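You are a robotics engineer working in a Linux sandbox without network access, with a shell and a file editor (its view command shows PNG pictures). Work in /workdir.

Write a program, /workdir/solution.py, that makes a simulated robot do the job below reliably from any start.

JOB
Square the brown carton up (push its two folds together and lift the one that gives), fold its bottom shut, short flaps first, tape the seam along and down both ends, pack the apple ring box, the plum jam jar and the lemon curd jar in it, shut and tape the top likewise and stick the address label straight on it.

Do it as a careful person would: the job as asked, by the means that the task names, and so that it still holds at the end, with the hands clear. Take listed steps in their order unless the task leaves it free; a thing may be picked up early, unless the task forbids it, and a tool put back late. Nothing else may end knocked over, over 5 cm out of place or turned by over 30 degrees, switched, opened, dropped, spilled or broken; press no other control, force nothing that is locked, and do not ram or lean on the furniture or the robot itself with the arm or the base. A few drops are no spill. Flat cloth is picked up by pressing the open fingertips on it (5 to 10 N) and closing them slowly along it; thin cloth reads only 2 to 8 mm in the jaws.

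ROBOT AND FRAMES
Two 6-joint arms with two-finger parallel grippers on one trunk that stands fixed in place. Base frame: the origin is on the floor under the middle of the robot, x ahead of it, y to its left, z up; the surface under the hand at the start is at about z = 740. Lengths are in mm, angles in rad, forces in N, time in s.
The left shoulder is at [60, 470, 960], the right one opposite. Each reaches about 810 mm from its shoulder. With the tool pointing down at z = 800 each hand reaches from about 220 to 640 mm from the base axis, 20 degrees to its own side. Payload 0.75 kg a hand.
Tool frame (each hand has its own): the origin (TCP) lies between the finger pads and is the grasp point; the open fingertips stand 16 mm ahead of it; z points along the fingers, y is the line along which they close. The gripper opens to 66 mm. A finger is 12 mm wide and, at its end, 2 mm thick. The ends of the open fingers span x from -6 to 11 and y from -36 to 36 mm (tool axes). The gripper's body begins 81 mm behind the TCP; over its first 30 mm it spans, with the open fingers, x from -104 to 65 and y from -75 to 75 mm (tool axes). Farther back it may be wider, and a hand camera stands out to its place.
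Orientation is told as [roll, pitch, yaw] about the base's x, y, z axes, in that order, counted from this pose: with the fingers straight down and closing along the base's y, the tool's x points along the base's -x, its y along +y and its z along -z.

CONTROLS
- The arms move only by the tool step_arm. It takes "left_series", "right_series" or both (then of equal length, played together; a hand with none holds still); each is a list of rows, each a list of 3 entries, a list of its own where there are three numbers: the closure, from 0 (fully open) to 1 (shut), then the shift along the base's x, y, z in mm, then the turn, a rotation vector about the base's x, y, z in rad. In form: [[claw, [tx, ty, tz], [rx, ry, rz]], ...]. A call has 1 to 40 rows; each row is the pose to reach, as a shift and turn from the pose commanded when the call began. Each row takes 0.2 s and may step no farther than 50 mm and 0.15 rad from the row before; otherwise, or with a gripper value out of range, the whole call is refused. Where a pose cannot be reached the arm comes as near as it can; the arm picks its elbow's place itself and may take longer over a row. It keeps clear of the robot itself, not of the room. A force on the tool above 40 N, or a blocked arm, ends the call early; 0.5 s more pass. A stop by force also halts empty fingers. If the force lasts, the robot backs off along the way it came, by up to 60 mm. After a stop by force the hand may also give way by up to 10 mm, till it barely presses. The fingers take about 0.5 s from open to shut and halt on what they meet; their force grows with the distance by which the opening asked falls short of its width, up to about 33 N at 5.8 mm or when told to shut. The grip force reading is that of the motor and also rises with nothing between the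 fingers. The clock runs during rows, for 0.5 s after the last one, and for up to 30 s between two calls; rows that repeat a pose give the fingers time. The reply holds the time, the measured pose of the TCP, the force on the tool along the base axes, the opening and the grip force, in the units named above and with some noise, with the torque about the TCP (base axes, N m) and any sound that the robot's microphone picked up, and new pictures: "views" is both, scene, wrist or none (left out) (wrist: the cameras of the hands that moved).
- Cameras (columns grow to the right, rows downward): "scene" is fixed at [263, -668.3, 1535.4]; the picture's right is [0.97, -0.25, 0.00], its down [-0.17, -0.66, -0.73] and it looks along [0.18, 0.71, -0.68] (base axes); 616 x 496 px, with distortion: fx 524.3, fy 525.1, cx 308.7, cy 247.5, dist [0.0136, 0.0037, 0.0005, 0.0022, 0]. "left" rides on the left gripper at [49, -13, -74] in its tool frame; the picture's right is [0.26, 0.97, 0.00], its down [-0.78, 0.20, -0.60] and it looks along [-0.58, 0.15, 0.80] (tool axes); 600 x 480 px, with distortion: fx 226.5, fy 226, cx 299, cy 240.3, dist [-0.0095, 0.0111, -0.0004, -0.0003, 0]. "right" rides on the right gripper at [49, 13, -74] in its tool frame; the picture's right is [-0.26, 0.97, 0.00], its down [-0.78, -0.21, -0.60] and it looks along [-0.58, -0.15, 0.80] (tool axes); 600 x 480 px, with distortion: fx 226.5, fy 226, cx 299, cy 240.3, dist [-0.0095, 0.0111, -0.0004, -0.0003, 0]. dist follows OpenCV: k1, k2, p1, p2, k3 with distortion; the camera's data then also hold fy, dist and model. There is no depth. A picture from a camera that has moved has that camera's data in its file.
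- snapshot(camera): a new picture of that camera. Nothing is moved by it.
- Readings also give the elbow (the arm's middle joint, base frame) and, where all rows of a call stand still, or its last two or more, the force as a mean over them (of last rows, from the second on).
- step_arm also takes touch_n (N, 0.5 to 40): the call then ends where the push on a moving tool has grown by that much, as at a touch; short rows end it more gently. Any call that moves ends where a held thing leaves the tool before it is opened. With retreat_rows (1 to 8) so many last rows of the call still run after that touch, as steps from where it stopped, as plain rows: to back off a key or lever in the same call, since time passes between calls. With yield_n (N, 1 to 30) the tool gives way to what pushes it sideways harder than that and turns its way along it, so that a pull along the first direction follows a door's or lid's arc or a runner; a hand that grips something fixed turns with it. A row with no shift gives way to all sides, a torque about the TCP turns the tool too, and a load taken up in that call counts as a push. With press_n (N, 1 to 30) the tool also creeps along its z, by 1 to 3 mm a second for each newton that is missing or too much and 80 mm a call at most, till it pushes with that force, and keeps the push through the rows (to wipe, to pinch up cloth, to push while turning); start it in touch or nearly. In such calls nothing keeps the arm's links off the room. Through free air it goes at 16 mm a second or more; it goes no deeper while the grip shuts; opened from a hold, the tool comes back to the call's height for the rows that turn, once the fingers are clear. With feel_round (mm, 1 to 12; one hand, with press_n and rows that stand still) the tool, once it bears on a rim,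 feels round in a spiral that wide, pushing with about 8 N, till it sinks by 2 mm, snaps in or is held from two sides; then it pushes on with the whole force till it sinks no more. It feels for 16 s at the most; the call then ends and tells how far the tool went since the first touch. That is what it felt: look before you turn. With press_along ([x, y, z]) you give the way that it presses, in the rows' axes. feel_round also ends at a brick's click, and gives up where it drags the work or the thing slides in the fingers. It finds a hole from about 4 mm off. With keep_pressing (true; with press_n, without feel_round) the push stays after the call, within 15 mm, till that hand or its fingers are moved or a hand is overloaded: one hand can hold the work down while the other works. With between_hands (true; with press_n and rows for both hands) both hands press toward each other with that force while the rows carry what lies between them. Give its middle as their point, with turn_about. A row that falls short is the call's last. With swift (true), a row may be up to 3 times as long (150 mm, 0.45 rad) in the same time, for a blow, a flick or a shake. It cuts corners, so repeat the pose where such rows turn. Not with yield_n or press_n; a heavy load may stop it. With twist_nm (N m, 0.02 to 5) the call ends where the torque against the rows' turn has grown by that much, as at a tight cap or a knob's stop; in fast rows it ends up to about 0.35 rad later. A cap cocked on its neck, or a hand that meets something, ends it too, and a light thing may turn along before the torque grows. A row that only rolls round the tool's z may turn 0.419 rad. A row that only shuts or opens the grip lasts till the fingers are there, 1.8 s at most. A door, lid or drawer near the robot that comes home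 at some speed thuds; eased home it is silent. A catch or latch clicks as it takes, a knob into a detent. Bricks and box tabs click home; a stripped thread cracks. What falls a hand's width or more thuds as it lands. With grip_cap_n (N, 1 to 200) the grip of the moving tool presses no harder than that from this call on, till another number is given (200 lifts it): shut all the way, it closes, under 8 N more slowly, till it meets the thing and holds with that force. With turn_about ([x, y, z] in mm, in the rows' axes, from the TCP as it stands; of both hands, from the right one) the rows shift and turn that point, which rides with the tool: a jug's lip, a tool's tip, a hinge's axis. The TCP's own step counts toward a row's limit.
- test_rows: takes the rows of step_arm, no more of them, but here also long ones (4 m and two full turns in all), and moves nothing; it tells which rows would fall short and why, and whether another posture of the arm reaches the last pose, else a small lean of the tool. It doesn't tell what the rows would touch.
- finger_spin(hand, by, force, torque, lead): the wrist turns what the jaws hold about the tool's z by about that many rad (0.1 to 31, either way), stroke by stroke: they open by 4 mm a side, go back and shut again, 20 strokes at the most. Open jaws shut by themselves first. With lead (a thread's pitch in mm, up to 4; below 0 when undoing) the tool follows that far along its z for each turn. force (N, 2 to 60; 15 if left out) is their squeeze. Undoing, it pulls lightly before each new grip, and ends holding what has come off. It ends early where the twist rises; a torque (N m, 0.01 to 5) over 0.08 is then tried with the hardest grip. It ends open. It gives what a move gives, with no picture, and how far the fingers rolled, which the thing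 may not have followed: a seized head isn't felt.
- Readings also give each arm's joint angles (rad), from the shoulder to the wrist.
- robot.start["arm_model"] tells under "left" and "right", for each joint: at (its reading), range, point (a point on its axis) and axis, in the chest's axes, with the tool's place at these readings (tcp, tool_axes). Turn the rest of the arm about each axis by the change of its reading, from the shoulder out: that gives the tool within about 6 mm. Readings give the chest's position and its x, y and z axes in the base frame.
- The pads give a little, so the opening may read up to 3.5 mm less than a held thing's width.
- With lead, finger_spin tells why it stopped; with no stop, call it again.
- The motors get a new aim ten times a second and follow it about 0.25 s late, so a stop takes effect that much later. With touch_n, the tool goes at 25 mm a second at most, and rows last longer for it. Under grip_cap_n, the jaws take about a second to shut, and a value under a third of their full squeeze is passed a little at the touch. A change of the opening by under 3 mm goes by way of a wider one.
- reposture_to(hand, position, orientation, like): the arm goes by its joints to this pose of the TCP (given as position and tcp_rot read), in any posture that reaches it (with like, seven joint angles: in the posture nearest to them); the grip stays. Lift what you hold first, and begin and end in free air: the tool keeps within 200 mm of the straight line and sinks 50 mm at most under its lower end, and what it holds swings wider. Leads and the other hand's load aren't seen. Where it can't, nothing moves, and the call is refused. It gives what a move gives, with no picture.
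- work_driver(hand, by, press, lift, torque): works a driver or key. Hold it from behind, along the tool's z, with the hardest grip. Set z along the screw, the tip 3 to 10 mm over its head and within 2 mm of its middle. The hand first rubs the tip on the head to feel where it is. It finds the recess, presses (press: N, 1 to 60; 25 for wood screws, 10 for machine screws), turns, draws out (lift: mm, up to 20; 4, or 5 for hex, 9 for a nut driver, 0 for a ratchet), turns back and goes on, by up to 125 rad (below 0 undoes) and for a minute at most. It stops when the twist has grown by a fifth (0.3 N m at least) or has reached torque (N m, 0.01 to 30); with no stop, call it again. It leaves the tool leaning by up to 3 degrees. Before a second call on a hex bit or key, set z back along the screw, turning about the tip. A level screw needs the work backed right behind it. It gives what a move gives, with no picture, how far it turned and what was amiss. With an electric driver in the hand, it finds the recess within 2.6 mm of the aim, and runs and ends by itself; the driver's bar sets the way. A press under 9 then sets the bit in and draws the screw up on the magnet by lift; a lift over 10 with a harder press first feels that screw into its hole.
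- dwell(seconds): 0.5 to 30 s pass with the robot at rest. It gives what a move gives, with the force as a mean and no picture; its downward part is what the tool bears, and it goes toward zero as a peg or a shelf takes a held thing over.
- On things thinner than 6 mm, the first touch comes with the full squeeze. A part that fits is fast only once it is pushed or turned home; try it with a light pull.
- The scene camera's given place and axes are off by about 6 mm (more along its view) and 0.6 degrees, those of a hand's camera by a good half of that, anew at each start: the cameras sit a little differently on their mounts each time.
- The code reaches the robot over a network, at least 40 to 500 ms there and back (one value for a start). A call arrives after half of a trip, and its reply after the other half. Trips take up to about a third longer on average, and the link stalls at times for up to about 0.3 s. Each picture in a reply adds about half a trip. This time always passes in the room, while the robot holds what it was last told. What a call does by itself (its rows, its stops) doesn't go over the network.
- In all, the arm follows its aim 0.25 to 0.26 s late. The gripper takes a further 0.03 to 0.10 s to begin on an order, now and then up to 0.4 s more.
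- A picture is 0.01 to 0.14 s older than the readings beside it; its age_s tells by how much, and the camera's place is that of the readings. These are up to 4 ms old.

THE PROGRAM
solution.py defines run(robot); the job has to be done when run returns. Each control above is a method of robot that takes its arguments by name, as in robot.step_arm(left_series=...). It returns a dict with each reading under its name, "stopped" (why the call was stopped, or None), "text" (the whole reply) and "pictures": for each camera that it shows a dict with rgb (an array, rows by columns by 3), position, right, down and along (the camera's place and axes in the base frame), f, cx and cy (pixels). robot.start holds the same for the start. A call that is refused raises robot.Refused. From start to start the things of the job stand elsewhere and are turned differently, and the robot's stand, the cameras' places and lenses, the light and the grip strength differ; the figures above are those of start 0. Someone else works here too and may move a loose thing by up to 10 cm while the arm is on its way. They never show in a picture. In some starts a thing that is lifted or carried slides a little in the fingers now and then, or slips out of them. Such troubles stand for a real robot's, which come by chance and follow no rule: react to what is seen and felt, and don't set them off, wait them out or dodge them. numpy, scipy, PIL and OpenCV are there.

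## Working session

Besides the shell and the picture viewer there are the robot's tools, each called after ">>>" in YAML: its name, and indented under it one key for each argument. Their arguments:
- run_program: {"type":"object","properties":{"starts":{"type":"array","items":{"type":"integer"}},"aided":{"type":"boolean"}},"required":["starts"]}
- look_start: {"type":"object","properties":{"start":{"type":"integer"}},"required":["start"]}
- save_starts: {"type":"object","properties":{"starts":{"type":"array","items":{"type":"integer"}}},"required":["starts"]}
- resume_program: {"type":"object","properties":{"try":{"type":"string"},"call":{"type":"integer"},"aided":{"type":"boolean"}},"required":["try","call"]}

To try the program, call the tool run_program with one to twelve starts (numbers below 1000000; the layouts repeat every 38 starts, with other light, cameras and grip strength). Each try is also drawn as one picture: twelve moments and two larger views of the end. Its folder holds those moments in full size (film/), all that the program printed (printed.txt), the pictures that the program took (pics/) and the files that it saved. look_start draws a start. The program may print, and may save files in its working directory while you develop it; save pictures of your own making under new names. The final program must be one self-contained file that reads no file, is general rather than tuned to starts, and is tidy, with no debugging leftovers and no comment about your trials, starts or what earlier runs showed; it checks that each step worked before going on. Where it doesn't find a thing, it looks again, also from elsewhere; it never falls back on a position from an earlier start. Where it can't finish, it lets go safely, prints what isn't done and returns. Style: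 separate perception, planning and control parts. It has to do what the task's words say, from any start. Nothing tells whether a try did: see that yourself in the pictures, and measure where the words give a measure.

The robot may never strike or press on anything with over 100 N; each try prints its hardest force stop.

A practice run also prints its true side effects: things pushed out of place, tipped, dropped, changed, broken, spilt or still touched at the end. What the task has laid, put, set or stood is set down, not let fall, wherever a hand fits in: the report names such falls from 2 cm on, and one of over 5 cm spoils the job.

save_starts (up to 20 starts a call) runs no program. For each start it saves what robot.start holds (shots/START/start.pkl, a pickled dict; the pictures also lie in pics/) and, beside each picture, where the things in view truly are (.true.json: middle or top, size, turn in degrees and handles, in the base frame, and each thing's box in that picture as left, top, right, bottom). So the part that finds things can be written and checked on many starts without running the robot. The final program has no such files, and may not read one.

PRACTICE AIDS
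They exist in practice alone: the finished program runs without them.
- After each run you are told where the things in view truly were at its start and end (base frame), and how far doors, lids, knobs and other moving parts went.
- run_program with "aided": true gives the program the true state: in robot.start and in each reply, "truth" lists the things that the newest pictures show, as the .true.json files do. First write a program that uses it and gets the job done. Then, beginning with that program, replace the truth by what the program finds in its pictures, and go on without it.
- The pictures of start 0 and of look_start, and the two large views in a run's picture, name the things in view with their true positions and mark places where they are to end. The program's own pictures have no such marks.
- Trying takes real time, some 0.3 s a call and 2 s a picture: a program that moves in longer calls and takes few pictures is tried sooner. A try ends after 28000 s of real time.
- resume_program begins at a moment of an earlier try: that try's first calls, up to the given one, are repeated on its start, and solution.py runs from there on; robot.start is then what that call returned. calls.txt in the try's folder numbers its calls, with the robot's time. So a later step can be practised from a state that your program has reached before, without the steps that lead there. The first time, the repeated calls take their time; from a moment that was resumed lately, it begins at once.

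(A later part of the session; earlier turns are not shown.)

View /workdir/tmp/a.png

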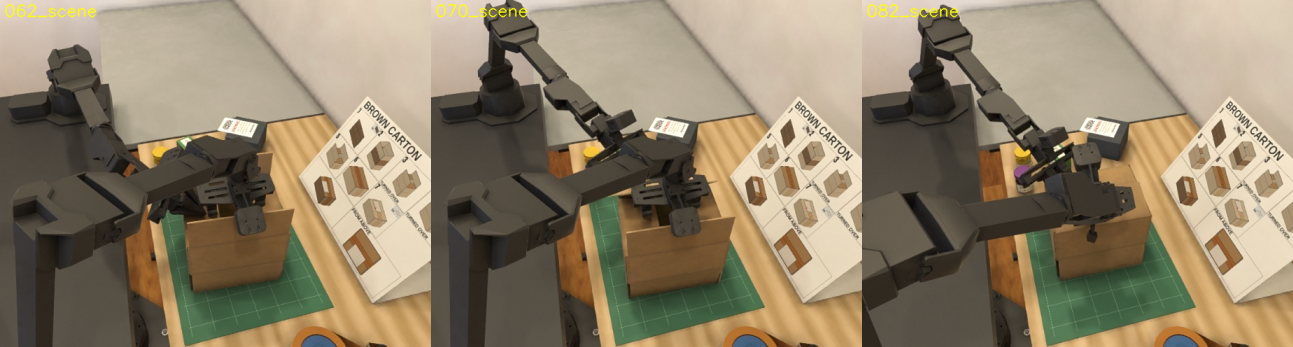

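```bash
cd /workdir; ls; ls dev runs | head -100
```

```text
data
dev
pics
runs
shots
solution.py
start0
tmp
dev:
__pycache__
base0.py
cal.py
cal2.py
cal3.py
cal4.py
cal_start0.pkl
e1.py
e10.py
e2.py
e3.py
e4.py
e5.py
e6.py
e7.py
e8.py
e9.py
fake.py
gun.py
gv.py
je.py
job.py
kin.py
lib.py
mk.sh
plan.py
sq_ok.py
sv.py
vis.py

runs:
004_start0
005_start0
006_start0
007_start0
008_start0
009_start0
010_start0
010_start1
011_start0
011_start1
012_start0
013_start0
014_start0
015_start0
016_start0
017_start0
018_start0
019_start0
020_start0
021_start0
022_start0
023_start0
024_start0
025_start0
026_start0
027_start0
028_start0
029_start0
030_start0
031_start0
032_start0
033_start0
034_start0
035_start0
```

```bash
cd /workdir; cat dev/lib.py; cat dev/job.py
```

```text
import sys,json,pickle,os,time,cv2,re
from plan import *
np.set_printoptions(precision=1,suppress=True,linewidth=200)
H=('left','right'); Z=V(0,0,1); X=V(1,0,0); Y=V(0,1,0)
BAND=np.radians(V(.08,.66,.40,.18,.2,.15)); SOFT=np.radians(V(.95,.17,.12,.7,.6,2.0))
def tip(p,R,*g): return (np.asarray(p,float)-R[:,2]*16,R)+g
def grav(h,q,load=None):
    def U(q):
        p,R,e,w=fk(h,q,True); u=0.8*(.67*e)[2]+0.32*(e+.35*(w-e))[2]+0.41*(e+.85*(w-e))[2]+0.115*(w+R[:,2]*45)[2]+0.6*(w+R@V(-12,0,105))[2]
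        return 9.81e-3*(u+(load[0]*(p+R@load[1])[2] if load else 0))
    u=U(q); return -np.array([(U(q+d)-u)/1e-5 for d in np.eye(6)*1e-5])
def torque(h,q,F,at=V(0,0,16)):
    def P(q): p,R=fk(h,q); return p+R@at
    p=P(q); return np.array([(P(q+d)-p)@F/1e-5 for d in np.eye(6)*1e-5])*1e-3
def iknear(h,p,R,q0):
    c=[q for q in(ik(h,p,R),ik(h,p,R,True)) if q is not None]
    return min(c,key=lambda q:np.abs(q-q0).sum()) if c else None
class Bot:
    def __init__(s,robot,cal='/workdir/dev/cal_start0.pkl',state=None):
        s.r=robot; s.o=robot.start; s.n=0; s.cal=pickle.load(open(cal,'rb'))
        s.g={h:float(np.clip(1-s.o[h+'_finger_gap']/66,0,1)) for h in H}; s.load={h:None for h in H}
        s.push={h:np.zeros(3) for h in H}; s.dir={h:np.zeros(6) for h in H}; s.qd={h:s.q(h) for h in H}
        s.c={h:fk(h,s.q(h)-SOFT*grav(h,s.q(h))) for h in H}
        s.f=open('log.txt','w'); s.T={}; s.hist=[]; s.t0=time.time(); s.mem={}
        if s.o['time']>0:
            import glob
            best=(8,None,None)
            for f in sorted(glob.glob('/workdir/runs/*/state.pkl'))[::-1][:14]:
                for k,x in pickle.load(open(f,'rb')).items():
                    e=np.abs(V(*k[1:])-np.r_[s.o['left_position'],s.o['right_position']]).max()+abs(k[0]-s.o['time'])/(1+.01*s.o['time'])
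                    if e<best[0]: best=(e,f,x)
            if best[1]: s.c,s.g,s.dir,s.qd,s.load,s.n,s.T,s.mem,s.push=pickle.loads(best[2]); s.log('state from',best[1][14:],s.n,'%.1f'%best[0])
            else: s.log('NO STATE')
        s.st={}; s.take(s.o)
    def log(s,*a): print(*a,file=s.f,flush=True)
    def keep(s):
        s.st[(s.o['time'],*s.o['left_position'],*s.o['right_position'])]=pickle.dumps((s.c,s.g,s.dir,s.qd,s.load,s.n,s.T,s.mem,s.push)); pickle.dump(s.st,open('state.pkl','wb'))
    def take(s,o):
        s.o=o
        for t in o.get('truth') or []: s.T[t['name'].replace('brown carton ','')]=t
        s.hist.append({k:v for k,v in o.items() if k not in('pictures',)}|{'n':s.n,'cams':{c:{k:v for k,v in p.items() if k!='rgb'} for c,p in (o.get('pictures') or {}).items()},'cmd':dict(s.c),'true':{h:s.pose(h) for h in H}})
        pickle.dump(s.hist,open('hist.pkl','wb')); s.keep()
    def q(s,h): return iknear(h,np.array(s.o[h+'_position'],float),rpy(s.o[h+'_tcp_rot']),np.delete(s.o[h+'_joint angles'],2))
    def true(s,h,q): p,R=fk(h,q+np.radians(s.cal[h][:6])); return p+s.cal[h][6:9],R
    def joints(s,h,p,R,near):
        q=iknear(h,p-s.cal[h][6:9],R,near); return None if q is None else q-np.radians(s.cal[h][:6])
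    def pose(s,h): return s.true(h,s.q(h))
    def aim(s,h): return s.true(h,s.qd[h])
    def force(s,h): return np.array(s.o[h+'_wrist_force'])
    def rows(s,h,way,step,turn):
        q=s.qd[h]; p,R=s.aim(h); g=s.g[h]; out=[]
        for w in way:
            if isinstance(w,np.ndarray):
                n=1
                while True:
                    P=[fk(h,q+(w-q)*i/n) for i in range(n+1)]
                    if all(np.linalg.norm(a[0]-e[0])<step and np.linalg.norm(rv(a[1]@e[1].T))<turn for a,e in zip(P,P[1:])): break
                    n+=1
                out+=[(q+(w-q)*(i+1)/n,g) for i in range(n)]; q=w; p,R=s.true(h,q); continue
            p1=p if w[0] is None else np.asarray(w[0],float); R1=R if len(w)<2 or w[1] is None else w[1]; g1=g if len(w)<3 else w[2]
            d=p1-p; v=rv(R1@R.T); n=max(1,int(np.ceil(max(np.linalg.norm(d)/step,np.linalg.norm(v)/turn)-1e-6)))
            for i in range(n):
                q1=s.joints(h,p+d*(i+1)/n,ex(v*(i+1)/n)@R,q)
                if not ok(q1): raise RuntimeError('unreach %s %s %s'%(h,p+d*(i+1)/n,q1))
                q=q1; out.append((q,g1))
            p,R,g=p1,R1,g1
        return out
    def J(s,h,p,R,flip=False):
        q=ik(h,np.asarray(p,float)-s.cal[h][6:9],R,flip)
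        if not ok(q): raise RuntimeError('unreach J %s %s %s'%(h,p,q))
        return q-np.radians(s.cal[h][:6])
    def go(s,left=None,right=None,step=30,turn=0.1,hold=1,views=None,tag=None,fl=None,fr=None,least=1,**kw):
        W={h:(w if isinstance(w,list) else [w]) for h,w in(('left',left),('right',right)) if w is not None}
        Rw={h:s.rows(h,w,step,turn) for h,w in W.items()}
        m=max(least,*map(len,Rw.values())); n=m+hold; C={}; F1={'left':fl,'right':fr}
        for h in Rw:
            Rw[h]+=[Rw[h][-1]]*(n-len(Rw[h])); d=s.dir[h]; q0=s.qd[h]; C[h]=[]
            for i,(q,g) in enumerate(Rw[h]):
                f=s.push[h] if F1[h] is None else s.push[h]+(F1[h]-s.push[h])*min(1,(i+1)/m)
                d=np.clip(d+(q-q0)/np.radians(.12),-1,1); q0=q
                C[h].append((fk(h,q+BAND*d+SOFT*(torque(h,q,f)-grav(h,q,s.load[h]))),g,q,d,f))
        i=0
        while i<n:
            P={h:(C[h][i-1][0] if i else s.c[h],C[h][i][0]) for h in Rw}
            if any(np.linalg.norm(a[0]-e[0])>48 or np.linalg.norm(rv(e[1]@a[1].T))>.145 for a,e in P.values()):
                for h,(a,e) in P.items(): C[h].insert(i,(((a[0]+e[0])/2,ex(rv(e[1]@a[1].T)/2)@a[1]),*C[h][i][1:]))
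                n+=1
            else: i+=1
        for k in range(0,n,40):
            a={h+'_series':[[float(g),[float(x) for x in p-s.c[h][0]],[float(x) for x in rv(R@s.c[h][1].T)]] for (p,R),g,*_ in C[h][k:k+40]] for h in Rw}
            if views and k+40>=n: a['views']=views
            s.o=o=s.r.step_arm(**a,**kw); s.n+=1
            m=re.search(r'row (\d+)',o['stopped'] or ''); i=int(m.group(1))-1 if m else -1
            for h in Rw: s.c[h],s.g[h],s.qd[h],s.dir[h],s.push[h]=C[h][k:k+40][i]
            if o['stopped']:
                s.log('   STOP #%d'%s.n,o['stopped'][:130])
                for h in Rw: s.lost(h)
            elif 'press_n' in kw or 'yield_n' in kw:
                for h in Rw: s.lost(h)
            s.take(o)
            if o['stopped']: break
        s.say(tag,Rw)
        return s.o
    def shape(s,h,g=None):
        B=hand_balls(h,66*(1-(s.g[h] if g is None else g))); x=s.mem.get('held',{}).get(h)
        return B if x is None else np.vstack([B,x])
    def path(s,h,goal,boxes,flip=None,g=None,oq=None,margin=25):
        "joint route to a true pose (p,R); flip None = nearest branch"
        off=np.radians(s.cal[h][:6]); q0=s.qd[h]+off; oh=H[1-H.index(h)]
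        C=[q for q in(ik(h,goal[0]-s.cal[h][6:9],goal[1],f) for f in((False,True) if flip is None else (flip,))) if ok(q)]
        if not C: raise RuntimeError('unreach path %s %s'%(h,goal[0]))
        q1=min(C,key=lambda q:np.linalg.norm((q-q0)*WEIGHT))
        P,r=balls(oh,(s.qd[oh] if oq is None else oq)+np.radians(s.cal[oh][:6]),s.shape(oh))
        boxes=[(c-s.cal[h][6:9],a,R) for c,a,R in boxes]
        W=route(h,q0,q1,s.shape(h,g),boxes,(P[0],r),margin)
        s.log('   route',h,len(W),np.degrees(q1).round(),'clr',clearance(h,q1,s.shape(h,g),boxes,(P[0],r)).round())
        return ([] if g is None else [(None,None,g)])+[q-off for q in W]
    def move(s,h,goal,boxes,flip=None,g=None,margin=25,**k): return s.go(**{h:s.path(h,goal,boxes,flip,g,margin=margin)},**{'step':36,'turn':.12,**k})
    def lost(s,h):
        s.qd[h]=q=s.q(h); s.c[h]=fk(h,q); s.push[h]=np.zeros(3)
    def sync(s,h):
        q=s.q(h); c=fk(h,q-SOFT*grav(h,q,s.load[h]))
        o=s.r.reposture_to(hand=h,position=[float(x) for x in c[0]],orientation=[float(x) for x in Rot.from_matrix(c[1]@R0).as_euler('xyz')],like=[float(x) for x in np.insert(q,2,0)])
        s.n+=1; s.c[h]=c; s.qd[h]=q; s.dir[h]=np.zeros(6); s.take(o)
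    def say(s,tag,hs=H):
        if tag is None: return
        for h in hs:
            p,R=s.pose(h); a=s.aim(h); s.log('#%d %s'%(s.n,tag),h[0],p,'e',p-a[0],np.degrees(rv(R@a[1].T)).round(0).astype(int),'F',s.force(h).round(0).astype(int),'gap',s.o[h+'_finger_gap'])
        ex_=[l for l in s.o['text'].split('\n') if not l.startswith(('left','right','time','chest','pictures','truth','stop'))]
        if ex_: s.log('   txt',' | '.join(ex_)[:300])
    def snap(s,cam):
        o=s.r.snapshot(camera=cam); s.n+=1; s.take({**s.o,**o}); return o
    def wait(s,t): o=s.r.dwell(seconds=t); s.n+=1; s.take(o)
    def tp(s,h): p,R=s.pose(h); return p+R[:,2]*16
    def frame(s):
        o=np.array(s.T['brown carton']['centre']); u=np.array(s.T['right wall']['pivot'])-o; u=unit(V(u[0],u[1],0)); return o,u,V(-u[1],u[0],0)
    def carton(s,tag=''):
        T=s.T; c=T.get('brown carton',{}); cur={t['name'][13:] for t in s.o.get('truth') or []}
        s.log('   ',tag,'C',[int(x) for x in c.get('centre')],int(c.get('yaw')),c.get('tilt'),' '.join('%s%s%.0f'%(''.join(w[0] for w in k.split()[:-1])+('W' if 'wall' in k else ''),'=' if k in cur else '~',t['now']) for k,t in sorted(T.items()) if 'now' in t and k!='back wall' and (abs(t['now'])>2 or 'wall' in k)))
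    def thing(s,n):
        t=s.T.get(n,{}); s.log('    ',n,t.get('centre'),t.get('yaw'),t.get('tilt'),t.get('size'),t.get('handles'))
def variant():
    f='/workdir/tmp/counter'; n=int(open(f).read()) if os.path.exists(f) else 0
    open(f,'w').write(str(n+1)); return n
def settle(b,n=2,tol=.6,**aims):
    for _ in range(n):
        W={}
        for h,(p,R,*g) in aims.items():
            e=b.pose(h)[0]-p
            if np.abs(e).max()>tol: W[h]=(b.aim(h)[0]-e,R)
        if not W: return
        b.go(**W,hold=1)

def follow(b,trim=None,mask=V(1,1,1),gain=.8,cap=25,tag=None,views=None,**k):
    """waypoints of both hands, one call each; position errors are integrated into trim"""
    P={h:k.pop(h) for h in H if h in k}; trim={h:np.zeros(3) for h in H} if trim is None else trim; n=len(next(iter(P.values())))
    for i in range(n):
        b.go(**{h:(P[h][i][0]+trim[h],*P[h][i][1:]) for h in P},views=views if i==n-1 else None,**{'step':8,**k})
        E={h:P[h][i][0]+P[h][i][1][:,2]*16-b.tp(h) for h in P}
        for h in P: trim[h]=np.clip(trim[h]+gain*mask*E[h],-cap,cap)
        if tag: b.carton('%s %s'%(tag,' '.join('%s e%s t%s'%(h[0],E[h].round().astype(int),trim[h].round().astype(int)) for h in P)))
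    return trim
from lib import *
def lean(a,t): t=np.radians(t); return tool(a*np.sin(t)-Z*np.cos(t),y=np.cross(Z,a))
def st(b,t):
    T=b.T; b.log('#%d'%b.n,t,'L',b.tp('left').round(),b.force('left').round(),'R',b.tp('right').round(),b.force('right').round(),'th',T['left wall']['now'],T['brown carton']['centre'],T['brown carton']['yaw'],T['brown carton']['tilt'])
def qs(b): b.log('   q',*[np.degrees(b.qd[h]).round() for h in H])
ROOM=[slab(0,900,-900,600,742),slab(-300,200,-600,600,835),slab(250,700,30,400,815),slab(300,680,-600,-400,800),slab(660,900,-400,100,850),slab(700,900,-400,100,1005)]
def square(b,spot):
    def th(): return b.T['left wall']['now']
    for n,dz in enumerate((0,1.5,-1.5,3,0)):
        o,u,v=b.frame(); o[2]=742
        def dirn(a): return u*np.cos(np.radians(a))+Z*np.sin(np.radians(a))
        L=o-u*105; Rf=o+u*265; zr=8.9+dz-2.1
        if n==0: b.go(left=[tip(L-u*16+Z*150,lean(u,10),.4)],right=[tip(Rf+u*16+Z*150,lean(-u,20),.4)],hold=3)
        b.go(left=tip(L-u*14+Z*20,lean(u,15)),right=tip(Rf+u*12+Z*20,lean(-u,40)),fl=0*u,fr=0*u,hold=2)
        a=tip(Rf+u*8+Z*zr,lean(-u,40))
        b.go(left=tip(L-u*6-Z*4,lean(u,15)),right=a,step=6); settle(b,right=a)
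        b.go(left=tip(L-u*3-Z*4,lean(u,15)),right=(b.aim('right')[0]-u*6,),fl=u*6,fr=-u*8,least=4,step=6)
        for ph,f in ((4,12),(8,16),(12,19)):
            b.go(right=tip(L+dirn(ph)*372+Z*zr,lean(-u,40)),fl=u*f*.7,fr=-dirn(ph)*f,step=8); st(b,'p%d'%ph)
            if th()>5: break
        if th()>5 or b.fake: break
        b.go(right=tip(Rf+u*2+Z*(zr+2),lean(-u,40)),fl=u*5,fr=-u*7,step=8)
    else: return
    o,u,v=b.frame(); o[2]=742; piv=o+u*105
    def hold(piv,u,a,ph,f,tl,tr,**k):
        def dirn(a): return u*np.cos(np.radians(a))+Z*np.sin(np.radians(a))
        l=piv+210*dirn(180-ph); r=piv+160*dirn(a-ph); d=unit(l-r)
        b.go(left=tip(l+d*5,lean(u,tl)),right=tip(r-d*4+Z*1,lean(-u,tr)),fl=-d*f,fr=d*f,step=10,**k); st(b,'a%d/%d'%(a,ph))
    for k in ((35,3,10,15,40),(50,10,9,18,35),(70,27,7,23,35),(100,43,6,42,38),(135,58,8,58,46)): hold(piv,u,*k)
    u1=-Y; p1=V(spot[0],spot[1]+80,742)
    hold(piv+Z*20,u,135,58,8,58,46); hold(p1+Z*20,u1,135,58,8,58,46); hold(p1,u1,135,58,8,58,46,views='scene')
    for k in ((125,68,3,60,52),(110,75,2,60,55),(100,78,0,60,55)): hold(p1,u1,*k)
    b.go(right=[(b.aim('right')[0]-Y*35,)],step=10); st(b,'drop')
    b.go(left=[(b.aim('left')[0]+Y*35+Z*15,)],right=[(b.aim('right')[0]-Y*10+Z*60,)],step=10,views='scene'); st(b,'lying')
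def clamp(c,phi,gap,t=65):
    G=Ry(phi-90); return dict(left=tip(c+Y*gap[0],G@lean(-Y,t)),right=tip(c-Y*gap[1],G@lean(Y,t)))
def turn(b,c0,c1,lift,body,open0=(20,20),t1=65,f=7):
    """c0,c1: clamp centre before and after"""
    k=clamp(c0+Z*40,0,(80+open0[0]+15,80+open0[1]+15))
    for h in H: b.move(h,k[h],ROOM+[body],flip=True,g=.1)
    b.go(**clamp(c0,0,(80+open0[0],80+open0[1])),step=15)
    b.go(**clamp(c0,0,(82,82)),step=8); st(b,'near')
    b.go(**clamp(c0,0,(82,82)),fl=-Y*f,fr=Y*f,least=4,views='scene'); st(b,'clamped')
    top=max(c0[2],c1[2])+lift
    W=[clamp(V(c0[0],c0[1],top),0,(82,82))]+[clamp(V(*(c0+(c1-c0)*a/90)[:2],top),a,(82,82),65+(t1-65)*a/90) for a in range(10,91,10)]
    b.go(**{h:[w[h] for w in W] for h in H},step=12,views='scene'); st(b,'turned'); qs(b)
    b.go(**clamp(c1,90,(82,82),t1),step=6); st(b,'down')
    b.go(**clamp(c1,90,(82,82),t1),fl=0*Y,fr=0*Y,least=3)
    b.go(**clamp(c1,90,(110,110),t1),step=8,views='scene'); st(b,'free')
def arc(e,hinge,r,a,off=4): a=np.radians(a); return hinge+r*(Z*np.cos(a)+e*np.sin(a))-off*(e*np.cos(a)-Z*np.sin(a))
FLAT=V(1,1,0)
def close(b,c):
    """c: middle of the rim (long flaps' hinge height)"""
    body=box(c-Z*49,(220,170,260))
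    RL=lean(Rz(-25)@X,56); RR=Rx(10)@lean(-Y,0)
    hn=c-X*107-Z*4+Y*8; hf=c+X*107-Z*4-Y*6
    def near(a,r=55): return tip(arc(X,hn,r,a),RL)
    def far(a): return tip(arc(-X,hf,71,a)-X*33-RR[:,0]*2.75,RR)
    b.move('left',tip(hn-X*35+Z*60,RL),ROOM+[body],g=1)
    b.move('right',tip(far(0)[0]+X*15+Z*30,RR),ROOM+[body],g=0,flip=False)
    b.go(left=(near(0)[0]-X*8,RL),right=(far(0)[0]+X*12,RR),step=8)
    t=follow(b,left=[near(0)],right=[far(0)],tag='0')
    follow(b,t,left=[near(a) for a in(12,28,44,60)],right=[far(a) for a in(10,22,34,46)],fl=X*3,fr=-X*3,tag='s')
    follow(b,t,left=[near(a) for a in(74,84)],right=[far(a) for a in(54,60)],fl=-Z*4,fr=-Z*2-X,tag='s')
    follow(b,t,right=[far(a) for a in(75,88,95)],fr=-Z*5,tag='s',views='scene'); st(b,'')
    b.go(left=(b.aim('left')[0]+Z*35-X*30,),right=(b.aim('right')[0],),fl=0*Z,fr=-Z*8,step=8); b.carton('held'); st(b,'')
    R2=lean(Rz(-60)@X,58); hl=c+Y*82-X*30
    b.go(left=[(b.aim('left')[0]+Z*40-X*60,),tip(hl+Y*45+Z*110-X*50,R2),tip(hl+Y*25+Z*60,R2)],step=20)
    def lf(a): return tip(arc(-Y,hl,58,a),R2)
    t['left']*=0
    follow(b,t,left=[lf(a) for a in(0,15,32,50,64)],fl=-Y*2-Z*3,tag='l',views='scene'); st(b,'')
    b.go(right=[(b.aim('right')[0]+Z*20-Y*10,),(b.aim('right')[0]+Z*100-Y*15,)],left=[(lf(a)[0]+t['left'],R2) for a in(70,76,82,88)],fl=-Z*6,fr=0*Z,step=6); b.carton('right off')
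    b.go(left=(lf(90)[0]+t['left']*FLAT,R2),fl=-Z*16,least=3); st(b,'press')
    R3=lean(Y,35); hr=c-Y*82-X*20
    def rf(a): return tip(arc(Y,hr,66,a),R3)
    b.move('right',tip(hr-Y*35+Z*70,R3),ROOM+[body],g=.6,flip=False)
    t['right']*=0
    follow(b,t,right=[rf(a) for a in(0,15,30,45,60)],fr=Y*2-Z*1,tag='r',cap=15)
    follow(b,t,right=[rf(a) for a in(75,88)],fr=-Z*5,tag='b',views='scene',cap=15); st(b,'')
def run(robot):
    b=Bot(robot); b.fake=not hasattr(robot,'reposture_to'); spot=V(410,-170,742)
    if b.n==0:
        square(b,spot)
        turn(b,spot+V(-20,0,145),spot+V(40,0,143),45,box(spot+V(0,35,105),(256,230,210)),open0=(50,20))
    close(b,V(419.5,-170.5,919))
if __name__=='__main__':
    from fake import Fake
    os.chdir('/workdir/tmp'); s=pickle.load(open('/workdir/shots/0/start.pkl','rb')); s['truth']=json.load(open('/workdir/shots/0/pics/000_scene.true.json'))['things']
    try: run(Fake(s))
    finally: print(os.popen('grep -E " q |route" log.txt; tail -n 2 log.txt').read())
```

```bash
cd /workdir; cat dev/kin.py; cat dev/plan.py; cat dev/gun.py; cat dev/e6.py; cat dev/fake.py; cat tmp/L; cat tmp/grid.py
```

```text
import numpy as np
from scipy.spatial.transform import Rotation as Rot
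R0=np.diag([-1.,1,-1])
def rpy(r): return Rot.from_euler('xyz',r).as_matrix()@R0
def rv(R): return Rot.from_matrix(R).as_rotvec()
def ex(v): return Rot.from_rotvec(np.asarray(v,float)).as_matrix()
def Rz(a): return ex([0,0,np.radians(a)])
def Ry(a): return ex([0,np.radians(a),0])
def Rx(a): return ex([np.radians(a),0,0])
def unit(v): v=np.asarray(v,float); return v/np.linalg.norm(v)
def V(*a): return np.array(a,float)
def tool(z,y=None,x=None):
    z=unit(z)
    if y is not None:
        y=np.asarray(y,float); y=unit(y-z*(y@z)); x=np.cross(y,z)
    else:
        x=np.asarray(x,float); x=unit(x-z*(x@z)); y=np.cross(z,x)
    return np.column_stack([x,y,z])
SH={'left':V(60,470,960),'right':V(60,-470,960)}
LO=V(-3.054,-1.815,0.035,-3.054,-1.833,-3.054); HI=V(3.054,1.222,3.107,3.054,2.199,3.054)
def _rz(a): c,s=np.cos(a),np.sin(a); return np.array([[c,-s,0],[s,c,0],[0,0,1]])
def _ry(a): c,s=np.cos(a),np.sin(a); return np.array([[c,0,s],[0,1,0],[-s,0,c]])
def fk(h,q,full=False):
    s=-1 if h=='left' else 1
    A=_rz(s*q[0])@_ry(q[1]); e=SH[h]+A@V(60,0,300)
    B=A@_ry(q[2]); w=e+B@V(0,0,300)
    C=B@_rz(s*q[3])@_ry(q[4])@_rz(s*q[5])
    p=w+C@V(0,0,200)
    return (p,C,e,w) if full else (p,C)
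def ik(h,p,R,flip=False):
    s=-1 if h=='left' else 1
    w=p-R[:,2]*200-SH[h]; az=np.arctan2(w[1],w[0]); r=np.hypot(w[0],w[1]); d=np.linalg.norm(w)
    L1=np.hypot(60,300); a0=np.arctan2(60,300)
    c=(d*d-L1*L1-300*300)/(2*L1*300)
    if abs(c)>1: return None
    b=np.arccos(c); q2=b+a0
    q1=np.arctan2(r,w[2])-np.arctan2(300*np.sin(b),L1+300*np.cos(b))-a0
    M=(_rz(az)@_ry(q1+q2)).T@R
    t=np.arccos(np.clip(M[2,2],-1,1)); u=np.arctan2(M[1,2],M[0,2]); v=np.arctan2(M[2,1],-M[2,0])
    if flip: t=-t; u=u-np.sign(u)*np.pi; v=v-np.sign(v)*np.pi
    return V(s*az,q1,q2,s*u,t,s*v)
def ok(q): return q is not None and (q>LO).all() and (q<HI).all()
CAM={'left':(V(49,-13,-74),np.column_stack([V(.26,.97,0),V(-.78,.2,-.6),V(-.58,.15,.8)])),
     'right':(V(49,13,-74),np.column_stack([V(-.26,.97,0),V(-.78,-.21,-.6),V(-.58,-.15,.8)]))}
def ortho(M): U,_,Vt=np.linalg.svd(M); return U@Vt
CAM={h:(c,ortho(M)) for h,(c,M) in CAM.items()}
def lookat(h,c,t,down):
    a=unit(np.asarray(t,float)-c); d=np.asarray(down,float); d=unit(d-a*(d@a)); r=np.cross(d,a)
    R=np.column_stack([r,d,a])@CAM[h][1].T
    return np.asarray(c,float)-R@CAM[h][0],R
from kin import *
def _rot(axis,a):
    c,s=np.cos(a),np.sin(a); M=np.zeros((len(a),3,3)); i,j=(0,1) if axis==2 else (2,0)
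    M[:,axis,axis]=1; M[:,i,i]=c; M[:,j,j]=c; M[:,i,j]=-s; M[:,j,i]=s; return M
def hand_balls(h,gap):
    g=gap/2; m=-1 if h=='left' else 1
    B=[(0,0,-180,30),(0,0,-140,30),(0,0,-100,30),(-80,0,-120,33),(-45,0,-118,20),(52,13*m,-79,19)]
    for s in(1,-1): B+=[(0,58*s,-93,25),(0,30*s,-93,25),(0,(g+10)*s,-55,26),(1,(g+7)*s,-27,18),(2,(g+4)*s,-6,11),(2.7,(g+1)*s,10,6.5)]
    return np.array(B,float)
def balls(h,Q,hand):
    Q=np.atleast_2d(Q); s=-1 if h=='left' else 1
    A=_rot(2,s*Q[:,0])@_rot(1,Q[:,1]); e=SH[h]+A@V(60,0,300); B=A@_rot(1,Q[:,2]); w=e+B[:,:,2]*300
    C=B@_rot(2,s*Q[:,3])@_rot(1,Q[:,4])@_rot(2,s*Q[:,5]); p=w+C[:,:,2]*200
    k=np.linspace(0,1,7)[None,:,None]; arm=np.concatenate([e[:,None]+k*(w-e)[:,None],SH[h]+k[:,3:6]*(e-SH[h])[:,None]],1)
    return np.concatenate([arm,p[:,None]+np.einsum('nij,kj->nki',C,hand[:,:3])],1),np.r_[np.full(10,38.),hand[:,3]]
def box(c,size,yaw=0): return np.asarray(c,float),np.asarray(size,float)/2,Rz(yaw)
def slab(x0,x1,y0,y1,z1): return box(V(x0+x1,y0+y1,z1)/2,V(x1-x0,y1-y0,z1))
def clearance(h,Q,hand,boxes,other=None):
    P,r=balls(h,Q,hand); d=np.full(len(P),1e3)
    for c,half,R in boxes:
        e=np.abs((P-c)@R)-half; d=np.minimum(d,(np.linalg.norm(np.maximum(e,0),axis=2)+np.minimum(e.max(2),0)-r).min(1))
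    if other is not None: d=np.minimum(d,(np.linalg.norm(P[:,:,None]-other[0],axis=3)-r[:,None]-other[1]-10).min((1,2)))
    return d
WEIGHT=V(500,450,350,200,200,110)
def route(h,q0,q1,hand,boxes,other=None,margin=25):
    m0,m1=np.minimum(clearance(h,np.array([q0,q1]),hand,boxes,other)-1,margin)
    def free(a,b):
        Q=np.linspace(a,b,2+int(np.linalg.norm((b-a)*WEIGHT)/12))
        need=np.minimum(margin,np.minimum(m0+.12*np.linalg.norm((Q-q0)*WEIGHT,axis=1),m1+.12*np.linalg.norm((Q-q1)*WEIGHT,axis=1)))
        return (clearance(h,Q,hand,boxes,other)>=need).all()
    if free(q0,q1): return [q1]
    rng=np.random.default_rng(0); cost=lambda W:sum(np.linalg.norm((a-b)*WEIGHT) for a,b in zip(W,W[1:]))
    for spread in(60,120,200,300):
        N=np.array([q0+(q1-q0)*t for t in rng.choice([0,0,.25,.5,.75,1,1],160)])+rng.normal(size=(160,6))*spread/WEIGHT
        N=N[((N>LO+.15)&(N<HI-.15)).all(1)]; N=N[clearance(h,N,hand,boxes,other)>margin]
        A=[q for q in N if free(q0,q)]; B=[q for q in N if free(q,q1)]
        for W in sorted(([q0,a,b,q1] for a in A for b in B),key=cost)[:150]:
            if free(W[1],W[2]): return W[2:] if W[1] is W[2] else W[1:]
    raise RuntimeError('no route')
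from lib import *
ROLLER=V(139,-52,0)
def gunframe(b):
    t=b.T['blue tape gun']; return np.array(t['centre']),Rz(t['yaw'])
def graspT(s=-52,tau=30,w=-2):
    a=np.radians(tau); return V(s,-16,w),tool(V(np.sin(a),0,-np.cos(a)),y=Y)
def gunR(d,al):
    w=np.cross(Z,d); n=-Z; s=ex(-w*np.radians(al))@n
    return np.column_stack([s,np.cross(w,s),w])
def gtool(c,G,g): return (c+G@(g[0]-ROLLER),G@g[1])
def roller(b,g,h='right'):
    p,R=b.pose(h); G=R@g[1].T; return p+G@(ROLLER-g[0]),G
from gun import *
def run(robot):
    b=Bot(robot); h='right'
    c=V(487,-477,769); G=Rz(19); g=graspT()
    p,R=c+G@g[0],G@g[1]
    def st(t):
        r,G=roller(b,g); T=b.T.get('blue tape gun',{}); b.log('#%d'%b.n,t,'rol',r.round(),'ctr',(r-G@ROLLER).round(),'true',T.get('centre'),T.get('yaw'),T.get('tilt'),'F',b.force(h).round(),b.o['right_moment'],'gap',b.o['right_finger_gap'],b.T['brown carton']['centre'])
    b.go(left=(V(300,300,1100),),right=[b.J(h,p+Z*120,R)],views='wrist')
    b.go(right=[(p+Z*40,R,.2)],hold=2); b.go(right=(p,R),step=8,views='wrist'); st('at')
    b.go(right=(p,R,1),hold=4); st('grip')
    b.load[h]=(.3,g[1].T@(V(30,-5,0)-g[0]))
    b.go(right=(p+Z*60,R),step=8,views='wrist'); st('lift')
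    b.go(right=(p+Z*200,R),step=20)
    d=Y; c0=V(465,-250,755+12)
    b.go(right=[b.J(h,*gtool(c0+Z*80,gunR(d,-10),g))],views='both'); st('up')
    b.go(right=gtool(c0+Z*15,gunR(d,-10),g),step=10,views='scene'); st('near')
    b.go(right=gtool(c0-Z*6,gunR(d,-10),g),step=4,hold=3); st('press')
    for k in (30,60,100): b.go(right=gtool(c0-Z*6+d*k,gunR(d,-10),g),step=6,views='scene' if k!=30 else None); st('drag')
    b.go(right=gtool(c0+Z*40+d*120,gunR(d,-10),g),step=6,views='scene'); st('raise')
    b.go(right=gtool(c0+Z*40+d*120,gunR(d,35),g),step=6,turn=.06,views='scene'); st('tilt')
    b.go(right=gtool(c0+Z*100+d*130,gunR(d,35),g),step=10,views='scene'); st('away')
    b.log(b.o['text'][-600:]); b.log([k for k in b.T])
import sys,pickle,os,importlib
sys.path.insert(0,'/workdir/dev')
from lib import *
class Fake:
    "perfect-tracking stand-in: checks rows and IK offline"
    class Refused(Exception): pass
    def __init__(s,start):
        s.start=start; s.o=dict(start); s.q={h:np.delete(start[h+'_joint angles'],2) for h in H}; s.p={h:(np.array(start[h+'_position'],float),rpy(start[h+'_tcp_rot'])) for h in H}; s.t=0
    def rep(s):
        o=dict(s.o); o.update(time=s.t,stopped=None,text='',pictures={})
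        for h in H: o[h+'_position']=list(s.p[h][0]); o[h+'_tcp_rot']=list(Rot.from_matrix(s.p[h][1]@R0).as_euler('xyz')); o[h+'_joint angles']=list(np.insert(s.q[h],2,0))
        return o
    def step_arm(s,**k):
        for h in H:
            if h+'_series' not in k: continue
            p0,R0_=s.p[h]
            for g,d,r in k[h+'_series']:
                p,R=p0+d,ex(r)@R0_; q=iknear(h,p,R,s.q[h])
                if np.linalg.norm(p-s.p[h][0])>50 or np.linalg.norm(rv(R@s.p[h][1].T))>.15: print('!! row too long',h,p)
                if not ok(q): print('!! unreachable',h,p,q); continue
                if np.abs(q-s.q[h]).max()>.3: print('!! joint jump',h,p.round(),np.degrees(q-s.q[h]).round())
                s.q[h]=q; s.p[h]=(p,R)
        s.t+=.2*len(k.get('left_series') or k['right_series'])+.7
        return s.rep()
    def dwell(s,seconds): s.t+=seconds; return s.rep()
    def snapshot(s,camera): return s.rep()
#!/bin/bash
ls -d /workdir/runs/[0-9]* | sort -t/ -k4,4n | tail -${1:-1} | head -1
#!/usr/bin/env python3
# usage: grid.py out cols scale files...   (wrist pictures are turned upright)
import sys,cv2,numpy as np,os
out,cols,sc=sys.argv[1],int(sys.argv[2]),float(sys.argv[3])
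ims=[]
for f in sys.argv[4:]:
    im=cv2.imread(f)
    if im is None: print('missing',f); continue
    b=os.path.basename(f)
    if ('_left' in b or '_right' in b): im=im[::-1,::-1].copy()
    im=cv2.resize(im,None,fx=sc,fy=sc,interpolation=cv2.INTER_CUBIC if sc>1 else cv2.INTER_AREA)
    cv2.putText(im,b[:-4],(4,16),0,0.55,(0,255,255),1,cv2.LINE_AA)
    ims.append(im)
H=max(i.shape[0] for i in ims);W=max(i.shape[1] for i in ims)
ims=[cv2.copyMakeBorder(i,0,H-i.shape[0],0,W-i.shape[1],0) for i in ims]
while len(ims)%cols: ims.append(np.zeros_like(ims[0]))
cv2.imwrite(out,np.vstack([np.hstack(ims[k:k+cols]) for k in range(0,len(ims),cols)]))
```

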